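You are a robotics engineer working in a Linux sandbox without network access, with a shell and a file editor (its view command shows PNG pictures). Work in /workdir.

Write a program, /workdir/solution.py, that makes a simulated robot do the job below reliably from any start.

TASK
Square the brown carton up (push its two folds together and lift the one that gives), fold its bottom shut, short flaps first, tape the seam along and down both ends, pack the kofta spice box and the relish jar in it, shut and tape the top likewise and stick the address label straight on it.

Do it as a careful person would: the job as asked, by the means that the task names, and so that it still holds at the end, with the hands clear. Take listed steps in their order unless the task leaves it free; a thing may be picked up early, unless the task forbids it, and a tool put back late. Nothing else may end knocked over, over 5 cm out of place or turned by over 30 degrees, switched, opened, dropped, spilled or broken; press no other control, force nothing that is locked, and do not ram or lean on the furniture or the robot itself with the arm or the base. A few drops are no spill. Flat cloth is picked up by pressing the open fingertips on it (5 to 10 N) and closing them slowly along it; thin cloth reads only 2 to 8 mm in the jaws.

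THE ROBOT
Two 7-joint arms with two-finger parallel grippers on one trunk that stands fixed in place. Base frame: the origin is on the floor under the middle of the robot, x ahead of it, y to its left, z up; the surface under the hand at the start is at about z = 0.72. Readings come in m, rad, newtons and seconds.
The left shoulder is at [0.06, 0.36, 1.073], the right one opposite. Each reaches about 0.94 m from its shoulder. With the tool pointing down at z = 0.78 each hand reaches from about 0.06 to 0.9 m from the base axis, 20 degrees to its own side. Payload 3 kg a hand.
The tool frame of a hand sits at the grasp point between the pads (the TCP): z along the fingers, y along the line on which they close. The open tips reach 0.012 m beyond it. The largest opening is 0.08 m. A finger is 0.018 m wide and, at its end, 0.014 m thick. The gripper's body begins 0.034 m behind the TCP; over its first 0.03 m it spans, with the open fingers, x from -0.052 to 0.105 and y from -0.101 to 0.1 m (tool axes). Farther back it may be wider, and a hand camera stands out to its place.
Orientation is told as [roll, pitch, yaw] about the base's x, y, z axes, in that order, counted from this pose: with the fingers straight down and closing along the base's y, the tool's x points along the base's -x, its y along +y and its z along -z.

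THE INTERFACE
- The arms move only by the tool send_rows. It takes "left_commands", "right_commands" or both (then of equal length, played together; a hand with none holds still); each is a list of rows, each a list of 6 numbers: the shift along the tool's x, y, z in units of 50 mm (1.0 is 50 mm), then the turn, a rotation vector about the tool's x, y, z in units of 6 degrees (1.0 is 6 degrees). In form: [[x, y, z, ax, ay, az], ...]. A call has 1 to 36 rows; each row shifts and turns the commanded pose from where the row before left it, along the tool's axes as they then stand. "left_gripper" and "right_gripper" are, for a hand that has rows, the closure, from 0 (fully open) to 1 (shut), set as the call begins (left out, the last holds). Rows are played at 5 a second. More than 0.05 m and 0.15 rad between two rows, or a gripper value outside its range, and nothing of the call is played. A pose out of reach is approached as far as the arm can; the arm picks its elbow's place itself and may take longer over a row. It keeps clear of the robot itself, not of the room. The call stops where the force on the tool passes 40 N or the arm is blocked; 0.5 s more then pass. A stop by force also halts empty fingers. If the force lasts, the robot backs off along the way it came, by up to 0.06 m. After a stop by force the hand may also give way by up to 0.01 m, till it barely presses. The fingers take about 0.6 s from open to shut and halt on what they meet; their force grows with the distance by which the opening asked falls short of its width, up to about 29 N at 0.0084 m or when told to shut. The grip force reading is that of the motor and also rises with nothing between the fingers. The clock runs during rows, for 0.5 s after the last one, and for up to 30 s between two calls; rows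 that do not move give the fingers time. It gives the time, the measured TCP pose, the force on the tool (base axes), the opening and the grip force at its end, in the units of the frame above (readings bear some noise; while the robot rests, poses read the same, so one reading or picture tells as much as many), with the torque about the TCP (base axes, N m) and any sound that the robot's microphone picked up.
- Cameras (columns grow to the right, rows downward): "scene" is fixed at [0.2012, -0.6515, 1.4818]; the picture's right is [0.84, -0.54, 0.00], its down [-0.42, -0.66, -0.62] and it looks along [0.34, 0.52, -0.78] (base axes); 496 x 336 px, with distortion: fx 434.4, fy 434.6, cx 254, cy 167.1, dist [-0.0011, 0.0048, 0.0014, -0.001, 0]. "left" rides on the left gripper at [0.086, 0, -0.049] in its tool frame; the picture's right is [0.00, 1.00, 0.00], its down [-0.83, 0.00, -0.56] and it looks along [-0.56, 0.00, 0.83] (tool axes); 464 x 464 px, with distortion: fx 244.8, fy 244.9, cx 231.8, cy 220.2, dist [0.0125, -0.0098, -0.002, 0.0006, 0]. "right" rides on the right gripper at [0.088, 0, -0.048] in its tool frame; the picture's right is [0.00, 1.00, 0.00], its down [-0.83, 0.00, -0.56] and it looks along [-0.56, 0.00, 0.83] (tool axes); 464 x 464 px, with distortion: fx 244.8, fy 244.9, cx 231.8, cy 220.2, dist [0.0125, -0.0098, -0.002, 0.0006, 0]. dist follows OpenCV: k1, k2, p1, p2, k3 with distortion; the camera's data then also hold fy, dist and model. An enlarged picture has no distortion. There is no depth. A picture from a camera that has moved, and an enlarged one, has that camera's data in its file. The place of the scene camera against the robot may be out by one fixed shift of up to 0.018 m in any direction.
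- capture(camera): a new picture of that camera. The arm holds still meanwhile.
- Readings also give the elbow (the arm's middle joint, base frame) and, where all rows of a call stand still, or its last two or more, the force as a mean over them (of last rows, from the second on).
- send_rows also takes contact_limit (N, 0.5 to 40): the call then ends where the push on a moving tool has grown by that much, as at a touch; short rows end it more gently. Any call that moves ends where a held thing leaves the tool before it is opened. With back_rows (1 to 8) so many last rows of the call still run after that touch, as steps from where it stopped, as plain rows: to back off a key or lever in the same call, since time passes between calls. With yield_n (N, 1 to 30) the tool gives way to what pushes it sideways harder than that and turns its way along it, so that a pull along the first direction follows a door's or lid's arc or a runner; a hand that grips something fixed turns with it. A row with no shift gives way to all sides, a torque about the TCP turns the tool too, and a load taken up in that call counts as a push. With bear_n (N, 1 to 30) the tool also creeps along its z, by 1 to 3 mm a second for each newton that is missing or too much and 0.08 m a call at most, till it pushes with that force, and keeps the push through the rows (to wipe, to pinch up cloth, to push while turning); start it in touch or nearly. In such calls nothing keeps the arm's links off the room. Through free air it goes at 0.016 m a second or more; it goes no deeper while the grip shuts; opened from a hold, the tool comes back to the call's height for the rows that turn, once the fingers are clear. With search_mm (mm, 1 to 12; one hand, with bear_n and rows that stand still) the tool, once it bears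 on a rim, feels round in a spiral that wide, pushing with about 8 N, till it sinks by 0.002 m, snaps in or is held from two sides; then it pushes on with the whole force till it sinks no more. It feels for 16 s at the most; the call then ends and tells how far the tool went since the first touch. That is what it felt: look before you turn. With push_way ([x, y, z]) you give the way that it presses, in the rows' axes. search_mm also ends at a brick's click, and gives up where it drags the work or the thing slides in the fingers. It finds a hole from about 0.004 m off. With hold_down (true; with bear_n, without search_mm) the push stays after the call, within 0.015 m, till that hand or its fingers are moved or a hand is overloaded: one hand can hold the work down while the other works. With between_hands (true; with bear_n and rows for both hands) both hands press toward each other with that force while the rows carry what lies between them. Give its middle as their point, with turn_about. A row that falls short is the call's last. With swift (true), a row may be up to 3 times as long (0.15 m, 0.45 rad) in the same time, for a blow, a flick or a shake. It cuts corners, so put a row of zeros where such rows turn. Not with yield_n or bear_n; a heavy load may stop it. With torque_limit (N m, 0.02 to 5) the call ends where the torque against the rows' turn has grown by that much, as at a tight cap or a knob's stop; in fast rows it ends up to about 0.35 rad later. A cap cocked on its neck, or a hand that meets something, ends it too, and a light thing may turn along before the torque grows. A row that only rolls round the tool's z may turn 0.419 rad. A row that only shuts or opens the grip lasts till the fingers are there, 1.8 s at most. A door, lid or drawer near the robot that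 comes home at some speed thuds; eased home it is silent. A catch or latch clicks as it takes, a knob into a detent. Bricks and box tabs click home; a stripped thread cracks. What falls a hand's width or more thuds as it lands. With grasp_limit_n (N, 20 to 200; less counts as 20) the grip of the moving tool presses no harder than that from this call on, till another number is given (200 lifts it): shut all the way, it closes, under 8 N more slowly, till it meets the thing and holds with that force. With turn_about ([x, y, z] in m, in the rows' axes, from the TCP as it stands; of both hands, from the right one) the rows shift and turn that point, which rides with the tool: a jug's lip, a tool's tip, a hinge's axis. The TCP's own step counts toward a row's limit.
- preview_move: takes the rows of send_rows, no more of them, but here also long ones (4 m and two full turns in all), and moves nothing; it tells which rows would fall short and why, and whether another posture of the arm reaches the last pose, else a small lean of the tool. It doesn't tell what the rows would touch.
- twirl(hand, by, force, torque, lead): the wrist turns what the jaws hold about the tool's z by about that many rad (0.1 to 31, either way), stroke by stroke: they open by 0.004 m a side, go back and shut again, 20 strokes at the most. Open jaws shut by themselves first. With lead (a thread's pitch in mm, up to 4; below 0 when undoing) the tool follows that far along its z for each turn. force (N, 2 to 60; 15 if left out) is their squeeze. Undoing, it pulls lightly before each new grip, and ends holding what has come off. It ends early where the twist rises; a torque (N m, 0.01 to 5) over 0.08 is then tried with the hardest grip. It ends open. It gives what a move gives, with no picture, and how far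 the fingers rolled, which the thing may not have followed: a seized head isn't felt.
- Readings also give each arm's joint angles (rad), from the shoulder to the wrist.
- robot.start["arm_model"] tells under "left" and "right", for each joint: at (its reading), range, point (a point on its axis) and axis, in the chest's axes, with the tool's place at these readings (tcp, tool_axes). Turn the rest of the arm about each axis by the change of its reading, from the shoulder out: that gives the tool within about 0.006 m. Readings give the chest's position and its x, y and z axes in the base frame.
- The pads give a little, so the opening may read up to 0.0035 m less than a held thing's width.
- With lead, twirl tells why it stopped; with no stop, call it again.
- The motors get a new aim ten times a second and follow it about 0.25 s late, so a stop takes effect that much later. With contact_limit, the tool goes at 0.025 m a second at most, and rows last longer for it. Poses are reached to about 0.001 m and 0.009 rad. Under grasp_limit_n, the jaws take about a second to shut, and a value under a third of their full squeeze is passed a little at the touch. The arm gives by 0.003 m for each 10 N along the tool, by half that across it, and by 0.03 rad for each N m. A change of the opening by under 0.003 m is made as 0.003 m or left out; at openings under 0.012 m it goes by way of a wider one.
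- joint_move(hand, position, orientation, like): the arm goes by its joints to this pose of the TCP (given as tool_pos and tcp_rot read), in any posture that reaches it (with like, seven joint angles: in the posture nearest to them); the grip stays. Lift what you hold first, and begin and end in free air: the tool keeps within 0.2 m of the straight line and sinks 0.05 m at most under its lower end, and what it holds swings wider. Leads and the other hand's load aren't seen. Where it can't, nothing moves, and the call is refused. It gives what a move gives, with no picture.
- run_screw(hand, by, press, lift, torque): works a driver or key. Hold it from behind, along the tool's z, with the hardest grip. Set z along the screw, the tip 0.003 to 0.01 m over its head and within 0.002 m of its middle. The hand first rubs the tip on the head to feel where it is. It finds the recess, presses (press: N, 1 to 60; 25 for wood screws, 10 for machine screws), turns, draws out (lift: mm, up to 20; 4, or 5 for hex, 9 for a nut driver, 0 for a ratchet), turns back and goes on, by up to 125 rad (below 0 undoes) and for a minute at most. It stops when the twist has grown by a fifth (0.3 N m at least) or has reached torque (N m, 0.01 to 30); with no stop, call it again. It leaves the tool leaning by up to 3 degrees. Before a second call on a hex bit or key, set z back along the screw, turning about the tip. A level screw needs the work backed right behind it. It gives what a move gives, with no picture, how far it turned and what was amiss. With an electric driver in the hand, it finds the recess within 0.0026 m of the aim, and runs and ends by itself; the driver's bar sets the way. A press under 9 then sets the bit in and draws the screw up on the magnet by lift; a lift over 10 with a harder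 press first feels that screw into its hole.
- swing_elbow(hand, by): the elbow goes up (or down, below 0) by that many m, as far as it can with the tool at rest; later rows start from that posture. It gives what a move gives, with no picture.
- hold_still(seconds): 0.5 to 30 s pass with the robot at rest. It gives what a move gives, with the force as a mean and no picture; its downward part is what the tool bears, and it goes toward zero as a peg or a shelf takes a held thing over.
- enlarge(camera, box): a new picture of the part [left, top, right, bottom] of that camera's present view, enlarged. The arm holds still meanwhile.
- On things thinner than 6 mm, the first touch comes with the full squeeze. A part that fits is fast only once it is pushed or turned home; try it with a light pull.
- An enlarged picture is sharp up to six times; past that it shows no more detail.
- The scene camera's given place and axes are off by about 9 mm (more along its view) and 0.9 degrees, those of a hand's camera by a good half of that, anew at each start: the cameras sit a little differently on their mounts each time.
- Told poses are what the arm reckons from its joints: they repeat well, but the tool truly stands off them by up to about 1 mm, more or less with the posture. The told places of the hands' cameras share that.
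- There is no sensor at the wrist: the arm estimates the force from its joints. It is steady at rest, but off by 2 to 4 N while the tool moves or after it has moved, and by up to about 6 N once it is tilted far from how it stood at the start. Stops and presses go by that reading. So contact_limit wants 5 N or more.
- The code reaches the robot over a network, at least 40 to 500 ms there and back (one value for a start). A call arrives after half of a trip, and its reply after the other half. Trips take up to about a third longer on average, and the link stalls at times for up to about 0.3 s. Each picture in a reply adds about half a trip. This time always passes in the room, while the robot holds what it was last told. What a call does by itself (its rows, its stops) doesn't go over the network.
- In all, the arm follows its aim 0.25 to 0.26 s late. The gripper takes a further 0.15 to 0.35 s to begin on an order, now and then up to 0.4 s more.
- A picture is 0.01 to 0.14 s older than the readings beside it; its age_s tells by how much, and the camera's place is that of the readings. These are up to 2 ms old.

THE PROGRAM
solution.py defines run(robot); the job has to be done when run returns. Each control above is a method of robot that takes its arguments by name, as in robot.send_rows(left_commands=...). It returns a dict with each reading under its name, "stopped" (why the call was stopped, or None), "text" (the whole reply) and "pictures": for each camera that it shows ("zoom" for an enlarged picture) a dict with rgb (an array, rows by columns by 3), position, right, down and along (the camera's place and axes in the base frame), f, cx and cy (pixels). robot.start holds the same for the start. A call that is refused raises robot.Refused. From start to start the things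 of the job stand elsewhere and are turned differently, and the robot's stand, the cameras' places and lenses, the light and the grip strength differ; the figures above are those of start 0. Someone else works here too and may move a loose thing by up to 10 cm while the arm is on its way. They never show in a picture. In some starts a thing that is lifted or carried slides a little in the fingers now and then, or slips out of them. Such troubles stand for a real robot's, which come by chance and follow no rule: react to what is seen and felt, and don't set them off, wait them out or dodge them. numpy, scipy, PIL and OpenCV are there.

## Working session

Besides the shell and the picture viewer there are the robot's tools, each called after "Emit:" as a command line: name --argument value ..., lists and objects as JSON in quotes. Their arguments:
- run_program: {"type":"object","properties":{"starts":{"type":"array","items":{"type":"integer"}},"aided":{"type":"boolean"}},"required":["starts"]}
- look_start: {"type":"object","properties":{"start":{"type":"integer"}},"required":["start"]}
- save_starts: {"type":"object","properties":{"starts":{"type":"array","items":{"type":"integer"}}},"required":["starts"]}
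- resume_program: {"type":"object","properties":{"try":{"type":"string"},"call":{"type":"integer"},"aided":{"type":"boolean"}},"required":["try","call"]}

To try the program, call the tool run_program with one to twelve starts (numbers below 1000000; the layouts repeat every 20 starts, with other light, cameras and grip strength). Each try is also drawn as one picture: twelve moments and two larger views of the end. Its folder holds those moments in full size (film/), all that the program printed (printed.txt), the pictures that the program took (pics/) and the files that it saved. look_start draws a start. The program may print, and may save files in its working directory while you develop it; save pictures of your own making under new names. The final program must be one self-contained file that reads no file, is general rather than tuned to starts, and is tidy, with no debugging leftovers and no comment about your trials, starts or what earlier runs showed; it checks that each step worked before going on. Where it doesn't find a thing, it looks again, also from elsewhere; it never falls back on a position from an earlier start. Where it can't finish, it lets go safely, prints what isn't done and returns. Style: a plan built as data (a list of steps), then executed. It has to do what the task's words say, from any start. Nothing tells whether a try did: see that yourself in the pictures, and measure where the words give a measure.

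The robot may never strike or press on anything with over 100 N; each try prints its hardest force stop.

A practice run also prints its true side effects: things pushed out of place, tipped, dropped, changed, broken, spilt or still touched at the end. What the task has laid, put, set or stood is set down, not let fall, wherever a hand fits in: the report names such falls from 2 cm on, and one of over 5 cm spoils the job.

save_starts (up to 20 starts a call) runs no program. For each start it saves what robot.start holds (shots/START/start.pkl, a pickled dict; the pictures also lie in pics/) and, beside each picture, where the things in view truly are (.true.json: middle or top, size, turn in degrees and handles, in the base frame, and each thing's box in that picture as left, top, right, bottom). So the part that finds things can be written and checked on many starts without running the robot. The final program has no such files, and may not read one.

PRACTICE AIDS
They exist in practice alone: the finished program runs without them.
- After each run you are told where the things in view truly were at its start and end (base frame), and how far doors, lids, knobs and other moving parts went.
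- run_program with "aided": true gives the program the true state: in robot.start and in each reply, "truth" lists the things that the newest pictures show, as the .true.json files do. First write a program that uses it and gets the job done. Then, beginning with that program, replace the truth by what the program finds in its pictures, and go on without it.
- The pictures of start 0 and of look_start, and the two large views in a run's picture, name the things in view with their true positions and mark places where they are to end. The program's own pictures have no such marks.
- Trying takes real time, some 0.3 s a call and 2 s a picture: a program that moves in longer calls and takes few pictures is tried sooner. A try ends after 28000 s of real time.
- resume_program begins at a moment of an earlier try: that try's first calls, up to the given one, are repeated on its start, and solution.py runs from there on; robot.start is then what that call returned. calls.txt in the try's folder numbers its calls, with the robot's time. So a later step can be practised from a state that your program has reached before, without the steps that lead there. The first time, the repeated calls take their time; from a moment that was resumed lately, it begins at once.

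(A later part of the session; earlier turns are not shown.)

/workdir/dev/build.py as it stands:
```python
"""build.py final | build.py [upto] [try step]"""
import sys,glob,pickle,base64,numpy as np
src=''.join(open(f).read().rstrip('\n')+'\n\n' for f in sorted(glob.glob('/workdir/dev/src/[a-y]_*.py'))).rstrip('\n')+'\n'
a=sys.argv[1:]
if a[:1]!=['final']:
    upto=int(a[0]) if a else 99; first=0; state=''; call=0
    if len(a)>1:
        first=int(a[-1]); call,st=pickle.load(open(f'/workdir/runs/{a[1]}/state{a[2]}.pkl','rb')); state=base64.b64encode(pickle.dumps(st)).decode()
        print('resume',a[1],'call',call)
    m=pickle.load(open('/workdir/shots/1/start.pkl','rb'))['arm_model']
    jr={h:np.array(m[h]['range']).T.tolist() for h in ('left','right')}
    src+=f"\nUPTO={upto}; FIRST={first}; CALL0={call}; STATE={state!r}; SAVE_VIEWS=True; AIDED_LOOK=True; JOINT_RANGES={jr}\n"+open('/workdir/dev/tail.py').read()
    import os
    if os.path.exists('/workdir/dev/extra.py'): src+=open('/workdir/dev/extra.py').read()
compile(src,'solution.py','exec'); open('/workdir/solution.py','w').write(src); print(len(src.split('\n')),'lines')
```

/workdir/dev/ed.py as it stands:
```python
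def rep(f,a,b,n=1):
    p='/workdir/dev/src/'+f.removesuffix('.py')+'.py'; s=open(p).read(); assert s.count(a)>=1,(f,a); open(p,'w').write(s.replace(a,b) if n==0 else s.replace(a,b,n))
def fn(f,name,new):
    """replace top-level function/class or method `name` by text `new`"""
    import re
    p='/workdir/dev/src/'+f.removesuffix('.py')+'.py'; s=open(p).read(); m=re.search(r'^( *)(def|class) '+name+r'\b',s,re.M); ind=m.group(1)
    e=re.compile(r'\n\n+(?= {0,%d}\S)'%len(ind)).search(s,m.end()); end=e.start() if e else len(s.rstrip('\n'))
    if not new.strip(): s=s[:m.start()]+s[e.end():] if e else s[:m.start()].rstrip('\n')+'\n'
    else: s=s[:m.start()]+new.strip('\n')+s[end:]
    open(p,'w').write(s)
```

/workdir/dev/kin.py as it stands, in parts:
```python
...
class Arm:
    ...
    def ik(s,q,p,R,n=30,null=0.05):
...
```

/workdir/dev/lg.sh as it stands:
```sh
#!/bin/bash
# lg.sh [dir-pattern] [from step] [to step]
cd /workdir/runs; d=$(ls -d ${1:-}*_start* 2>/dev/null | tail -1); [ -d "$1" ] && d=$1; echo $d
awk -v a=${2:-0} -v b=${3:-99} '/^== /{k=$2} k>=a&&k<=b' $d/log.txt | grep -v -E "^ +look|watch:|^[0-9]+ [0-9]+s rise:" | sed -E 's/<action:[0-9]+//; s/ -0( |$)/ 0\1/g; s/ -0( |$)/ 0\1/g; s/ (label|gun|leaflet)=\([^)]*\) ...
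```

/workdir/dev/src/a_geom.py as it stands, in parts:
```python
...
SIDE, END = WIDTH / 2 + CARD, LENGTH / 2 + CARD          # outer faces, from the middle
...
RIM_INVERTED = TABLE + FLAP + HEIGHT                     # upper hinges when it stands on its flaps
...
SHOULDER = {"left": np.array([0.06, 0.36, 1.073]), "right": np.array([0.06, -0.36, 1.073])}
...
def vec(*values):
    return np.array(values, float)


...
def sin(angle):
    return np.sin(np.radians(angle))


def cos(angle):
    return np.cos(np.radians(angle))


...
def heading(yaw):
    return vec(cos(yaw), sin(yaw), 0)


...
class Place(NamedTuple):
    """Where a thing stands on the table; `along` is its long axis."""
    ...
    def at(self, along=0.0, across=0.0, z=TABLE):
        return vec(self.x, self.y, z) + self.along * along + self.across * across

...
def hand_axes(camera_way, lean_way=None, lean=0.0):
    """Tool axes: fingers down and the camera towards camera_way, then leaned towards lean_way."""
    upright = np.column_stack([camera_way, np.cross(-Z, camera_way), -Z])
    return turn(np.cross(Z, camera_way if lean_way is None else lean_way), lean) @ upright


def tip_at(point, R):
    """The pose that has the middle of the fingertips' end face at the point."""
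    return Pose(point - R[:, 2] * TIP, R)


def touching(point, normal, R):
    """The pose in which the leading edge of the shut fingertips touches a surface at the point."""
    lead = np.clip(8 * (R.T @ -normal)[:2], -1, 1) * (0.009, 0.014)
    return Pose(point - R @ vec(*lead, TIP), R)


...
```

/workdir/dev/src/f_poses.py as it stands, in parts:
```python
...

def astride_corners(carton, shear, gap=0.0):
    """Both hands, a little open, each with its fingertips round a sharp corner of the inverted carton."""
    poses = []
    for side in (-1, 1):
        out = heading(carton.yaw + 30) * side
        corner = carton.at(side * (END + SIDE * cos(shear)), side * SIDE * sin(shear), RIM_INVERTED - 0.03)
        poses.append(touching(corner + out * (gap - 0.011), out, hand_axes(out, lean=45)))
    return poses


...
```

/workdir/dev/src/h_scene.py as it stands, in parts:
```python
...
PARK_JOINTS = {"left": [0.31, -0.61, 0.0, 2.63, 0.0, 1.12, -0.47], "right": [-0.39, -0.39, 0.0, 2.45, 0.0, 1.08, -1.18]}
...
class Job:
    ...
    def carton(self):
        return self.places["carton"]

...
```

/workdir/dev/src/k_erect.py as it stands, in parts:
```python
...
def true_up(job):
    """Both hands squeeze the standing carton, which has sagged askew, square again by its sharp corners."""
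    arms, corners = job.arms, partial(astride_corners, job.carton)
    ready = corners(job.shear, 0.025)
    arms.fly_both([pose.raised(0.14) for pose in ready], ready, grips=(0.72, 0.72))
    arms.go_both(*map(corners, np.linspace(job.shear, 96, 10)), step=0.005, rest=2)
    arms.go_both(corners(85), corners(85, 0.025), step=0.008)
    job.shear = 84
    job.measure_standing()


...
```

Emit:
resume_program --try "091_start52" --call 349 --aided true

```text
start 52: the program ran to its end; ended at 920 s after 79 calls; force stops 0; side effects: none; picture: runs/096_start52/film.png
truly, at the start (base frame, m): brown carton middle [0.551, -0.242, 0.722], turned -95.0 degrees; kofta spice box middle [0.523, 0.051, 0.74], turned -19.0 degrees; brown carton inside top [0.506, -0.238, 0.798], turned -95.0 degrees; relish jar middle [0.74, -0.098, 0.752], turned -22.0 degrees; address label middle [0.738, 0.025, 0.795], turned -68.0 degrees; brown carton back bottom flap middle [0.45, -0.384, 0.731], turned to 0.0 degrees (shut 90.0, open 0.0); brown carton back wall middle [0.538, -0.391, 0.731], turned to 178.0 degrees (shut 90.0, open 0.0); brown carton front bottom flap middle [0.462, -0.234, 0.722], turned to 0.0 degrees (shut 90.0, open 0.0); label feeder middle [0.763, 0.034, 0.757], turned -68.0 degrees; brown carton left bottom flap middle [0.469, -0.199, 0.728], turned to 0.0 degrees (shut 90.0, open 0.0); brown carton left wall middle [0.553, -0.207, 0.728], turned to 2.0 degrees (shut 90.0, open 0.0); brown carton back top flap middle [0.627, -0.398, 0.731], turned to 0.0 degrees (shut 90.0, open 0.0); brown carton front top flap middle [0.639, -0.249, 0.722], turned to 0.0 degrees (shut 90.0, open 0.0); brown carton left top flap middle [0.638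, -0.214, 0.728], turned to 0.0 degrees (shut 90.0, open 0.0)
truly, at the end (base frame, m): brown carton middle [0.539, -0.118, 0.773], turned 14.0 degrees; address label middle [0.538, -0.162, 0.825], turned -77.0 degrees; brown carton front top flap middle [0.549, -0.155, 0.823], turned to 90.1 degrees (shut 90.0, open 0.0); brown carton back top flap middle [0.571, -0.23, 0.823], turned to 90.0 degrees (shut 90.0, open 0.0); brown carton left top flap middle [0.488, -0.209, 0.819], turned to 89.8 degrees (shut 90.0, open 0.0); brown carton back wall middle [0.58, -0.267, 0.772], turned to 91.6 degrees (shut 90.0, open 0.0); brown carton right top flap middle [0.631, -0.176, 0.819], turned to 89.8 degrees (shut 90.0, open 0.0); brown carton left wall middle [0.451, -0.219, 0.772], turned to 88.4 degrees (shut 90.0, open 0.0); brown carton right wall middle [0.668, -0.166, 0.772], turned to 88.4 degrees (shut 90.0, open 0.0)
truly, parts that move: brown carton back bottom flap turns from 90 (shut) to 0 (open) degrees: 0 at the start, -16.4 to 90.5 on the way, 90 at the end; brown carton back wall turns from 90 (shut) to 0 (open) degrees: 178 at the start, 45 to 178 on the way, 91.6 at the end; brown carton front bottom flap turns from 90 (shut) to 0 (open) degrees: 0 at the start, -2.3 to 90.3 on the way, 90 at the end; brown carton left bottom flap turns from 90 (shut) to 0 (open) degrees: 0 at the start, 0 to 113.3 on the way, 89.7 at the end; brown carton left wall turns from 90 (shut) to 0 (open) degrees: 2 at the start, 2 to 135 on the way, 88.4 at the end; brown carton back top flap turns from 90 (shut) to 0 (open) degrees: 0 at the start, -100 to 90.6 on the way, 90 at the end; brown carton front top flap turns from 90 (shut) to 0 (open) degrees: 0 at the start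, -99 to 90.3 on the way, 90.1 at the end; brown carton left top flap turns from 90 (shut) to 0 (open) degrees: 0 at the start, 0 to 117.2 on the way, 89.8 at the end
The carton is packed, taped and labelled.
```

```bash
cd /workdir/dev; W=200 ./lg.sh 096_start52 19 21; cat /tmp/d1.txt /tmp/d2.txt | cut -c1-330
```

```text
096_start52
== 19 make room for labelling (call 349)
350 802s push_aside:1758 |L 527 -46 805 F 1 -1 2 w68.0 e6 |R 449 -520 1080 F 0 -2 2 w79.8 e6 | c 530 -72 772 y14 t90 w88 b 90 ? 90 90 t 90 ? 90 90 
351 806s push_aside:1759 |L 541 -105 804 F 1 0 2 w68.0 e6 | c 541 -118 772 y14 t90 w88 b 90 ? 90 90 t 90 ? 90 90  *box 554 -163 744 y104 t0 *jar 569 -236 755 y-59 t0
352 807s push_aside:1760 |L 538 -94 804 F 1 -1 2 w68.0 e6 | = 
   cpu 1s  carton=(0.561,-0.193,13)[-1,-1,-1] jar=(0.642,0.120,0)[73,356] box=(0.461,0.118,90)[281,93,-14] sh 92 fl 86 89 84 90 | c 541 -118 772 y14 t90 w88 b 90 ? 90 90 t 90 90 90 90
== 20 peel the label off (call 357)
358 815s peel_label:1768 |L 639 -15 989 F -1 0 4 w35.7 e3 |R 450 -520 1080 F 0 -2 0 w0.0 e6 | = 
360 819s peel_label:1771 |L 656 -6 803 F 1 0 2 w35.7 e-2 | = 
   drift left -0.9 2.5 0.2 0.83
   fit confirm:1180<peel_label:1772 [ 0.7391  0.0245 22.4709] 0.77
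362 820s peel_label:1773 |L 693 6 803 F 0 1 3 w35.7 e-2 | = 
363 822s peel_label:1774 |L 693 5 813 F -7 4 20 w2.4 e-2 | =  *label 741 25 804 y-67 t0
364 827s peel_label:1776 |L 648 -15 923 F 1 0 2 w0.3 e-0 | =  *label 681 0 881 y-68 t51
   drift left 0.3 -2.0 -0.1 0.70
   share 0.00
   cpu 1s  carton=(0.561,-0.193,13)[-1,-1,-1] jar=(0.642,0.120,0)[73,356] box=(0.461,0.118,90)[281,93,-14] sh 92 fl 86 89 84 90 | c 541 -118 772 y14 t90 w88 b 90 ? 90 90 t 90 90 90 90
== 21 lay the label on the lid (call 366)
368 831s lay_label:1792 |L 509 -171 929 F -1 1 3 w0.3 e1 | =  *label 550 -160 893 y-77 t43
369 835s lay_label:1793 |L 492 -174 848 F 2 0 4 w0.3 e3 | c 539 -118 772 y14 t90 w88 b 90 ? 90 90 t 90 90 90 90  *label 542 -161 837 y-76 t1
370 840s lay_label:1797 |R 574 -159 852 F -1 0 3 w0.0 e2 | = 
371 843s lay_label:1798 |R 575 -159 842 F -3 0 5 w0.0 e2 | =  STOP stopped in row 11 (right hand): the force on the tool changed by as much as was asked; the
372 845s lay_label:1799 |L 492 -174 848 F 2 1 4 w8.6 e3 | = 
373 846s lay_label:1801 |L 462 -181 864 F 1 1 3 w8.6 e4 | =  *label 538 -162 825 y-77 t0
374 848s lay_label:1802 |L 439 -85 932 F 2 1 2 w8.6 e3 | c 539 -118 773 y14 t90 w88 b 90 ? 90 90 t 90 90 90 90 
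375 851s lay_label:1803 |L 401 248 1084 F 2 0 2 w8.6 e17 | = 
376 852s lay_label:1804 |R 574 -159 902 F 0 0 4 w0.0 e2 | = 
   cpu 0s  carton=(0.561,-0.193,13)[1,-2,-1] jar=(0.642,0.120,0)[73,356] box=(0.461,0.118,90)[281,93,-14] sh 92 fl 86 89 84 90 | c 539 -118 773 y14 t90 w88 b 90 ? 90 90 t 90 90 90 90
0 slide 42 sq 12 stand [ 0.52 -0.14] work [ 0.52 -0.19 20.  ] room 29 reach 22 moves 1 pushed 0 t=733s cpu 10 20 peel_label:1771 lj6 0.000
1 slide 75 sq 16 stand [ 0.52 -0.14] work [ 0.52 -0.19 20.  ] room 22 reach 22 moves 2 pushed 0 t=751s cpu 15 1 take:1329 l-label 0.003; 1 take:1333 l-label 0.003; 5 true_up:1497 lj6 0.015
2 slide 64 sq 13 stand [ 0.48 -0.16] work [ 0.49 -0.16 30.  ] room 25 reach 30 moves 1 pushed 20 t=750s cpu 11 5 true_up:1497 lj6 0.003; 5 watch:1190 lj6 0.000; 20 peel_label:1771 lj5 0.015
3 slide 47 sq 12 stand [ 0.5  -0.16] work [ 0.52 -0.19 20.  ] room 20 reach 22 moves 1 pushed 0 t=727s cpu 16 
4 slide 95 sq 19 stand [ 0.48 -0.18] work [ 0.49 -0.19 25.  ] room 25 reach 22 moves 1 pushed 58 t=747s cpu 17 
5 slide 101 sq 9 stand [ 0.54 -0.12] work [ 0.55 -0.13 30.  ] room 20 reach 24 moves 2 pushed 0 t=761s cpu 19 21 lay_label:1798 arms 0.192; 21 lay_label:1799 arms 0.192; 21 lay_label:1801 arms 0.189
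6 slide 75 sq 16 stand [ 0.58 -0.06] work [ 0.55 -0.16 20.  ] room 20 reach 24 moves 1 pushed 0 t=731s cpu 16 
7 slide 134 sq 4 stand [ 0.46 -0.2 ] work [ 0.47  -0.235 30.   ] room 20 reach 35 moves 2 pushed 67 t=781s cpu 11 5 true_up:1497 lj6 0.000; 5 true_up:1497 lREACHj6 -0.017; 5 true_up:1498 lREACHj6 -0.010; 5 true_up:1499 lREACHj6 -0.016; 5 watch:1189 lREACHj6 -0.003; 10 turn_over:1544 lj5 0.000; 10 turn_over:1547 lj5 0.028
8 slide 87 sq -5 stand [ 0.48 -0.18] work [ 0.48 -0.19 30.  ] room 14 reach 32 moves 0 pushed 40 t=723s cpu 16 3 square_up:1461 l-label -0.004; 5 true_up:1497 lj6 0.002; 5 true_up:1497 lREACHj6 -0.015; 5 true_up:1498 lREACHj6 -0.008; 5 true_up:1499 lREACHj6 -0.015
9 slide 64 sq 17 stand [ 0.56 -0.1 ] work [ 0.56  -0.145 15.   ] room 21 reach 19 moves 1 pushed 0 t=721s cpu 14 
10 slide 108 sq 24 stand [ 0.56 -0.12] work [ 0.55 -0.16 20.  ] room 22 reach 24 moves 2 pushed 0 t=749s cpu 16 
11 slide 15 sq 2 stand [ 0.46 -0.16] work [ 0.46 -0.16 30.  ] room 10 reach 11 moves 2 pushed 50 t=774s cpu 14 3 square_up:1458 rj4 0.000; 3 square_up:1464 rj4 0.000; 5 true_up:1497 lREACHj6 -0.004
12 slide 75 sq 50 stand [ 0.56 -0.1 ] work [ 0.56  -0.145 15.   ] room 29 reach 19 moves 2 pushed 50 t=766s cpu 14 
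13 slide 21 sq 15 stand [ 0.52 -0.14] work [ 0.54  -0.175 25.   ] room 20 reach 29 moves 1 pushed 0 t=731s cpu 9 10 turn_over:1547 l-label 0.005
14 slide 117 sq 20 stand [ 0.52 -0.14] work [ 0.53 -0.16 20.  ] room 28 reach 23 moves 1 pushed 0 t=726s cpu 9 
15 slide 42 sq 23 stand [ 0.56 -0.1 ] work [ 0.56  -0.145 15.   ] room 38 reach 19 moves 2 pushed 0 t=745s cpu 9 
16 slide 90 sq 27 stand [ 0.6  -0.06] work [ 0.58  -0.145 15.   ] room 10 reach 20 moves 2 pushed 0 t=773s cpu 10 
17 slide 121 sq 15 stand [ 0.48 -0.16] work [ 0.48 -0.16 30.  ] room 23 reach 29 moves 2 pushed 30 t=773s cpu 13 
18 slide 182 sq 13 stand [ 0.58 -0.08] work [ 0.55 -0.16 20.  ] room 18 reach 24 moves 1 pushed 0 t=725s cpu 16 
19 slide 76 sq 19 stand [ 0.52 -0.14] work [ 0.52 -0.19 20.  ] room 26 reach 22 moves 1 pushed 0 t=726s cpu 11 
```

```bash
cd /workdir/dev; cat kin.py | head -50; cat > t_true.py <<'E'
from lib import *
import kin
a=kin.Arm('left'); print(a.lo,a.hi)
for stand in ((.46,-.2),(.46,-.16),(.48,-.18),(.52,-.14),(.6,-.06)):
  c=Place(*stand,-90)
  for hd,lean in ((30,45),(15,45),(30,35),(15,38),(0,55)):
    out=-heading(c.yaw+hd); r=[]
    for sh,gap in ((70,.025),(96,0)):
        corner=c.at(-(END+SIDE*cos(sh)),-SIDE*sin(sh),RIM_INVERTED-.03); P=touching(corner+out*(gap-.011),out,hand_axes(out,lean=lean))
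        q,e1,e2=a.ik(vec(*PARK_JOINTS['left']),P.p,P.R,60); r.append(f'{np.round(q,2)} e{e1*1000:.0f} d{np.linalg.norm(P.wrist-SHOULDER["left"]):.2f}')
    print(stand,hd,lean,*r)
E
python t_true.py
```

```text
from base import *
import pickle
_s=pickle.load(open('/workdir/shots/1/start.pkl','rb'))
class Arm:
    def __init__(s,h,start=_s):
        m=start['arm_model'][h]; s.at=V(*m['at']); s.lo,s.hi=np.array(m['range']).T
        s.P=np.array(m['point']); s.A=np.array([unit(a) for a in m['axis']]); s.t=V(*m['tcp']); s.R=np.array(m['tool_axes'])
        s.C=V(*start['chest position']); s.q0=V(*start[h+'_joint angles'])
        s.R=s.R.T if np.abs(s.R.T-rpy_to_R(start[h+'_tcp_rot'])).sum()<np.abs(s.R-rpy_to_R(start[h+'_tcp_rot'])).sum() else s.R
    def fk(s,q):
        R=np.eye(3); t=s.C.copy(); pts=[]; ax=[]
        Rs=Rot.from_rotvec(s.A*(q-s.at)[:,None]).as_matrix()
        for i in range(7):
            pts.append(R@s.P[i]+t); ax.append(R@s.A[i])
            t=t+R@(s.P[i]-Rs[i]@s.P[i]); R=R@Rs[i]
        return R@s.t+t,R@s.R,np.array(pts),np.array(ax)
    def ik(s,q,p,R,n=30,null=0.05):
        q=q.copy()
        for it in range(n):
            pc,Rc,pts,ax=s.fk(q)
            e=np.r_[p-pc,0.3*Rot.from_matrix(R@Rc.T).as_rotvec()]
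            J=np.vstack([np.cross(ax,pc-pts).T,0.3*ax.T])
            m=np.minimum(q-s.lo,s.hi-q); w=np.clip(m/0.3,0.02,1)
            Jw=J*w; dq=w*(Jw.T@np.linalg.solve(Jw@Jw.T+1e-4*np.eye(6),e))
            if it<n-6:
                g=1/np.maximum(q-s.lo,0.05)**2-1/np.maximum(s.hi-q,0.05)**2
                v=np.linalg.svd(J)[2][-1]; dq+=v*np.clip(null*(v@g),-0.02,0.02)
            dq*=min(1,0.2/max(np.abs(dq).max(),1e-9))
            q=np.clip(q+dq,s.lo,s.hi)
        pc,Rc,pts,ax=s.fk(q)
        return q,np.linalg.norm(p-pc),np.degrees(np.linalg.norm(Rot.from_matrix(R@Rc.T).as_rotvec()))
    def follow(s,q,way,step=0.04,turn=8,show=False,n=10):
        p,R=s.fk(q)[:2]; worst=(9,None); err=0
        for k,(p1,R1) in enumerate(way):
            rv=Rot.from_matrix(R.T@R1).as_rotvec(); m=max(1,int(np.ceil(max(np.linalg.norm(p1-p)/step,np.degrees(np.linalg.norm(rv))/turn))))
            for i in range(1,m+1):
                q,e1,e2=s.ik(q,p+(p1-p)*i/m,R@Rot.from_rotvec(rv*i/m).as_matrix(),n)
                mg=np.minimum(q-s.lo,s.hi-q); err=max(err,e1+e2*0.002)
                if mg.min()<worst[0]: worst=(round(mg.min(),2),int(mg.argmin())+1,k)
            p,R=p1,R1
            if show: pts=s.fk(q)[2]; print(k,q.round(2),'err',round(e1,4),round(e2,1),'elbow',pts[3].round(2),'wrist',pts[4].round(2))
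        return q,worst,round(err,4)
if __name__=='__main__':
    L,Rr=Arm('left'),Arm('right')
    print(L.fk(V(-0.583, 1.08, 1.372, 1.625, -0.024, 1.218, -0.62))[:3]); print(Rr.fk(V(-0.372, 0.49, 0.105, 1.552, 0.552, 1.946, -1.534))[:3])
    c=V(0.554,-0.316,0.7985); a=-Y; Rc=np.column_stack([a,np.cross(Z,a),Z]); dn=(-0.012,0.04); U=(-1,1); al=43
    for arm,sd in ((L,-1),(Rr,1)):
        print(arm.follow(arm.q0,[squeeze_pose(c+Z*z,Rc,sd,dn,U,al,-0.02) for z in (0.12,0.1,0.05,0)]+[squeeze_pose(V(0.55,-0.2,0.89),rot(a,-t)@Rc,sd,dn,U,al,0) for t in (0,30,60,90)],show=True))
[-2.8623 -1.7279 -2.8623  0.1047 -2.8623 -0.576  -3.6477] [2.8623 1.7279 2.8623 3.0369 2.8623 3.1241 2.0769]
(0.46, -0.2) 30 45 [ 2.86 -0.64 -1.97  2.7   0.41 -0.58 -0.9 ] e18 d0.36 [ 2.05  0.58 -0.99  2.32  2.44  0.43 -2.08] e0 d0.41
(0.46, -0.2) 15 45 [ 1.28  0.22 -0.38  2.45  2.23  0.43 -2.51] e0 d0.38 [ 1.36  0.32 -0.38  2.3   2.24  0.39 -2.41] e0 d0.42
(0.46, -0.2) 30 35 [ 1.69  0.3  -0.65  2.39  2.21  0.17 -2.1 ] e0 d0.39 [ 0.45  0.41  0.58  2.51  0.43 -0.36 -0.58] e0 d0.44
(0.46, -0.2) 15 38 [ 1.16  0.21 -0.21  2.42  2.03  0.28 -2.31] e0 d0.39 [ 1.22  0.32 -0.19  2.27  1.99  0.24 -2.18] e0 d0.44
(0.46, -0.2) 0 55 [ 1.02  0.24 -0.27  2.48  2.    0.76 -2.62] e0 d0.40 [ 1.02  0.31 -0.16  2.35  2.07  0.69 -2.59] e0 d0.43
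(0.46, -0.16) 30 45 [ 2.86 -0.5  -2.1   2.79  0.14 -0.58 -0.64] e10 d0.33 [ 2.86 -0.71 -1.94  2.63  0.51 -0.58 -1.03] e21 d0.38
(0.46, -0.16) 15 45 [ 1.33  0.15 -0.49  2.55  2.19  0.47 -2.54] e0 d0.35 [ 1.29  0.25 -0.37  2.4   2.24  0.42 -2.48] e0 d0.39
(0.46, -0.16) 30 35 [ 1.68  0.22 -0.7   2.48  2.25  0.19 -2.23] e0 d0.36 [ 1.61  0.33 -0.56  2.33  2.16  0.16 -2.05] e0 d0.40
(0.46, -0.16) 15 38 [ 1.13  0.15 -0.24  2.52  2.02  0.32 -2.36] e0 d0.37 [ 1.17  0.25 -0.2   2.37  2.02  0.27 -2.27] e0 d0.41
(0.46, -0.16) 0 55 [ 1.08  0.19 -0.41  2.56  1.94  0.82 -2.64] e0 d0.38 [ 1.02  0.26 -0.23  2.45  2.03  0.74 -2.62] e0 d0.41
(0.48, -0.18) 30 45 [ 2.86 -0.61 -2.06  2.71  0.28 -0.58 -0.82] e10 d0.36 [ 1.93  0.51 -0.94  2.33  2.42  0.43 -2.17] e0 d0.41
(0.48, -0.18) 15 45 [ 1.16  0.21 -0.33  2.47  2.15  0.45 -2.5 ] e0 d0.38 [ 1.22  0.31 -0.3   2.32  2.18  0.4  -2.43] e0 d0.42
(0.48, -0.18) 30 35 [ 1.52  0.26 -0.55  2.4   2.17  0.18 -2.15] e0 d0.38 [ 1.46  0.37 -0.43  2.25  2.06  0.13 -1.98] e0 d0.43
(0.48, -0.18) 15 38 [ 1.06  0.2  -0.18  2.44  1.96  0.31 -2.3 ] e0 d0.39 [ 1.11  0.3  -0.15  2.29  1.94  0.26 -2.19] e0 d0.44
(0.48, -0.18) 0 55 [ 0.96  0.24 -0.28  2.48  1.93  0.8  -2.61] e0 d0.41 [ 0.96  0.31 -0.16  2.36  2.    0.72 -2.58] e0 d0.44
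(0.52, -0.14) 30 45 [ 1.58  0.27 -0.8   2.48  2.36  0.45 -2.45] e0 d0.37 [ 1.62  0.4  -0.76  2.34  2.36  0.42 -2.32] e0 d0.41
(0.52, -0.14) 15 45 [ 0.98  0.2  -0.29  2.47  2.    0.51 -2.47] e0 d0.39 [ 1.01  0.29 -0.21  2.34  2.04  0.44 -2.41] e0 d0.43
(0.52, -0.14) 30 35 [ 1.16  0.23 -0.33  2.41  2.06  0.2  -2.19] e0 d0.39 [ 1.22  0.33 -0.31  2.28  1.98  0.16 -2.03] e0 d0.43
(0.52, -0.14) 15 38 [ 0.91  0.2  -0.17  2.45  1.81  0.37 -2.27] e0 d0.40 [ 0.94  0.29 -0.1   2.32  1.82  0.31 -2.19] e0 d0.44
(0.52, -0.14) 0 55 [ 0.83  0.26 -0.29  2.45  1.79  0.86 -2.59] e0 d0.43 [ 0.84  0.32 -0.17  2.35  1.87  0.78 -2.56] e0 d0.45
(0.6, -0.06) 30 45 [ 0.89  0.24 -0.39  2.43  2.05  0.5  -2.44] e0 d0.40 [ 0.93  0.32 -0.33  2.31  2.11  0.43 -2.39] e0 d0.43
(0.6, -0.06) 15 45 [ 0.69  0.25 -0.27  2.4   1.7   0.64 -2.4 ] e0 d0.44 [ 0.71  0.31 -0.17  2.31  1.76  0.56 -2.35] e0 d0.46
(0.6, -0.06) 30 35 [ 0.76  0.23 -0.2   2.4   1.74  0.31 -2.12] e0 d0.42 [ 0.8   0.31 -0.13  2.29  1.73  0.25 -2.02] e0 d0.45
(0.6, -0.06) 15 38 [ 0.66  0.24 -0.2   2.39  1.54  0.52 -2.23] e0 d0.45 [ 0.69  0.3  -0.1   2.3   1.57  0.45 -2.15] e0 d0.47
(0.6, -0.06) 0 55 [ 0.55  0.34 -0.27  2.32  1.54  0.99 -2.54] e0 d0.48 [ 0.59  0.37 -0.18  2.27  1.62  0.9  -2.51] e0 d0.49
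```

```bash
cd /workdir/dev; cat > /tmp/e.py <<'E'
from ed import *
fn('f_poses','astride_corners','''def astride_corners(carton, shear, gap=0.0):
    """Both hands, a little open, each with its fingertips round a sharp corner of the inverted carton."""
    poses = []
    for side in (-1, 1):
        out, lean_way = heading(carton.yaw + 38) * side, heading(carton.yaw + 12) * side
        corner = carton.at(side * (END + SIDE * cos(shear)), side * SIDE * sin(shear), RIM_INVERTED - 0.03)
        poses.append(tip_at(corner + out * (gap - 0.005), hand_axes(out, lean_way, 47)))
    return poses
''')
rep('k_erect','grips=(0.72, 0.72)','grips=(0.68, 0.68)')
E
PYTHONPATH=. python /tmp/e.py;  python dry.py kin 7 8 11 | cut -c1-300; python build.py 7 091_start58 5 5
```

```text
7 slide 134 sq 4 stand [ 0.46 -0.2 ] work [ 0.47  -0.235 30.   ] room 20 reach 35 moves 2 pushed 67 t=784s cpu 20 10 turn_over:1544 lj5 0.000; 10 turn_over:1547 lj5 0.028
8 slide 87 sq -5 stand [ 0.48 -0.18] work [ 0.48 -0.19 30.  ] room 14 reach 32 moves 0 pushed 40 t=726s cpu 16 3 square_up:1461 l-label -0.004
11 slide 15 sq 2 stand [ 0.46 -0.16] work [ 0.46 -0.16 30.  ] room 10 reach 11 moves 2 pushed 50 t=777s cpu 20 3 square_up:1458 rj4 0.000; 3 square_up:1464 rj4 0.000
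resume 091_start58 call 85
2104 lines
```

Emit:
resume_program --try "091_start58" --call 85 --aided true

```text
start 58: the program ran to its end; ended at 262 s after 20 calls; force stops 0; side effects: none; picture: runs/097_start58/film.png
truly, at the start (base frame, m): brown carton middle [0.717, -0.161, 0.722], turned -90.0 degrees; kofta spice box middle [0.486, 0.114, 0.74], turned 127.0 degrees; brown carton inside top [0.672, -0.161, 0.798], turned -90.0 degrees; relish jar middle [0.521, -0.003, 0.752], turned -79.0 degrees; address label middle [0.659, 0.115, 0.795], turned -70.0 degrees; label feeder middle [0.683, 0.124, 0.757], turned -70.0 degrees; brown carton back bottom flap middle [0.627, -0.31, 0.731], turned to 0.0 degrees (shut 90.0, open 0.0); brown carton right bottom flap middle [0.631, -0.346, 0.724], turned to -0.0 degrees (shut 90.0, open 0.0); brown carton front bottom flap middle [0.628, -0.161, 0.722], turned to 0.0 degrees (shut 90.0, open 0.0); brown carton left bottom flap middle [0.632, -0.125, 0.728], turned to 0.0 degrees (shut 90.0, open 0.0); brown carton back wall middle [0.716, -0.311, 0.731], turned to 178.0 degrees (shut 90.0, open 0.0); brown carton right wall middle [0.716, -0.346, 0.724], turned to 2.0 degrees (shut 90.0, open 0.0); brown carton left wall middle [0.717, -0.126, 0.728], turned to 2.0 degrees (shut 90.0, open 0.0)
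truly, at the end (base frame, m): brown carton middle [0.499, -0.054, 0.846], turned -88.0 degrees; kofta spice box middle [0.486, 0.114, 0.74], turned 127.0 degrees; brown carton inside top [0.575, -0.052, 0.891], turned -88.0 degrees; relish jar middle [0.581, 0.238, 0.752], turned -79.0 degrees; address label middle [0.659, 0.115, 0.795], turned -70.0 degrees; brown carton front bottom flap middle [0.498, -0.054, 0.935], turned to -0.8 degrees (shut 90.0, open 0.0); brown carton right bottom flap middle [0.579, -0.135, 0.912], turned to 60.0 degrees (shut 90.0, open 0.0); brown carton left bottom flap middle [0.572, 0.022, 0.912], turned to 61.3 degrees (shut 90.0, open 0.0); brown carton back bottom flap middle [0.656, -0.058, 0.935], turned to -5.5 degrees (shut 90.0, open 0.0); brown carton right wall middle [0.579, -0.168, 0.846], turned to 86.8 degrees (shut 90.0, open 0.0); brown carton left wall middle [0.573, 0.056, 0.846], turned to 86.8 degrees (shut 90.0, open 0.0); brown carton back wall middle [0.652, -0.058, 0.846], turned to 93.2 degrees (shut 90.0, open 0.0); brown carton right top flap middle [0.578, -0.168, 0.762], turned to -0.0 degrees (shut 90.0, open 0.0); brown carton left top flap middle [0.573, 0.056, 0.762], turned to 0.0 degrees (shut 90.0, open 0.0); brown carton front top flap middle [0.499, -0.054, 0.758], turned to 0.9 degrees (shut 90.0, open 0.0); brown carton back top flap middle [0.653, -0.058, 0.758], turned to -0.4 degrees (shut 90.0, open 0.0)
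truly, parts that move: brown carton back bottom flap turns from 90 (shut) to 0 (open) degrees: 0 at the start, -15.4 to 0 on the way, -5.5 at the end; brown carton right bottom flap turns from 90 (shut) to 0 (open) degrees: -0 at the start, -0 to 113.8 on the way, 60 at the end; brown carton front bottom flap turns from 90 (shut) to 0 (open) degrees: 0 at the start, -0.8 to 0.1 on the way, -0.8 at the end; brown carton left bottom flap turns from 90 (shut) to 0 (open) degrees: 0 at the start, 0 to 116.1 on the way, 61.3 at the end; brown carton back wall turns from 90 (shut) to 0 (open) degrees: 178 at the start, 45 to 178 on the way, 93.2 at the end; brown carton right wall turns from 90 (shut) to 0 (open) degrees: 2 at the start, 2 to 135 on the way, 86.8 at the end; brown carton left wall turns from 90 (shut) to 0 (open) degrees: 2 at the start, 2 to 135 on the way, 86.8 at the end; brown carton back top flap turns from 90 (shut) to 0 (open) degrees: 0 at the start, -0.4 to 0 on the way, -0.4 at the end
Stopped, as end of the practice. Not done: turn it for taping; fold the bottom's long flaps; tape the bottom;
```

```bash
cd /workdir/dev; W=200 ./lg.sh 097_start58 5 6; python build.py
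```

```text
097_start58
== 5 true its corners (call 85)
86 203s park:1134 |L 400 251 1081 F 0 0 0 w79.5 e48 tw2.3 |R 449 -519 1080 F 1 0 0 w80.0 e4 | c 510 -32 846 y-90 t90 w72 b 0 0 0 -5 t 0 0 2 0 
87 208s take_posture:814<untwist:1141 |L 400 250 1080 F -1 -2 2 w79.5 e-0 | = 
88 210s take_posture:814<untwist:1141 |R 450 -520 1081 F 1 1 0 w80.0 e0 | = 
89 215s true_up:1497 |L 497 108 875 F -1 -2 1 w25.5 e-9 |R 674 -217 877 F 0 -2 -1 w26.1 e-2 | = 
90 220s true_up:1498 |L 508 55 875 F -6 -2 2 w26.1 e-11 |R 663 -166 877 F 1 -5 0 w25.8 e-2 | c 498 -69 858 y-94 t89 w101 b 2 0 0 -5 t 0 0 1 0 
91 222s true_up:1499 |L 493 90 876 F -2 0 0 w25.5 e-9 |R 678 -200 876 F 0 -2 -2 w25.8 e-2 | c 504 -50 846 y-91 t90 w87 b 1 0 0 -5 t 0 0 1 0 
   cpu 5s  carton=(0.583,-0.056,-91)[0,2,-0] jar=(0.582,0.239,0)[1,1] box=(0.488,0.114,127)[-2,-2,0] sh 88 fl -1 0 -3 3 | c 504 -50 846 y-91 t90 w87 b 1 0 0 -5 t 0 0 1 0
== 6 fold the bottom's short flaps (call 96)
97 239s fold_short_flaps_together:1514 |L 585 103 953 F -2 0 -1 w0.0 e-7 |R 581 -214 953 F -1 -3 -3 w0.0 e-3 | = 
98 246s fold_short_flaps_together:1516 |L 583 31 895 F -2 -1 5 w0.0 e-9 |R 582 -143 896 F 1 0 3 w0.0 e-3 | c 504 -54 846 y-90 t90 w88 b 116 114 0 -6 t 0 0 1 0 
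99 249s fold_short_flaps_together:1517 |L 585 36 939 F -2 -2 0 w0.0 e-8 |R 582 -147 940 F 2 -2 -3 w0.0 e-2 | c 499 -54 846 y-88 t90 w87 b 61 60 -1 -6 t 0 0 1 0 
100 250s fold_short_flaps_together:1518 |L 586 86 989 F 0 -2 0 w0.0 e-6 |R 581 -198 990 F 1 -1 -2 w0.0 e-2 | = 
   cpu 5s  carton=(0.578,-0.056,-89)[0,2,-1] jar=(0.582,0.239,0)[1,1] box=(0.488,0.114,127)[-2,-2,0] sh 87 fl -2 60 -4 62 | c 499 -54 846 y-88 t90 w87 b 61 60 -1 -6 t 0 0 1 0
2104 lines
```

```bash
cd /workdir/dev; sed -i 's/np.linspace(job.shear, 96, 10)/np.linspace(job.shear, 94, 10)/' src/k_erect.py; python build.py
```

```text
2104 lines
```

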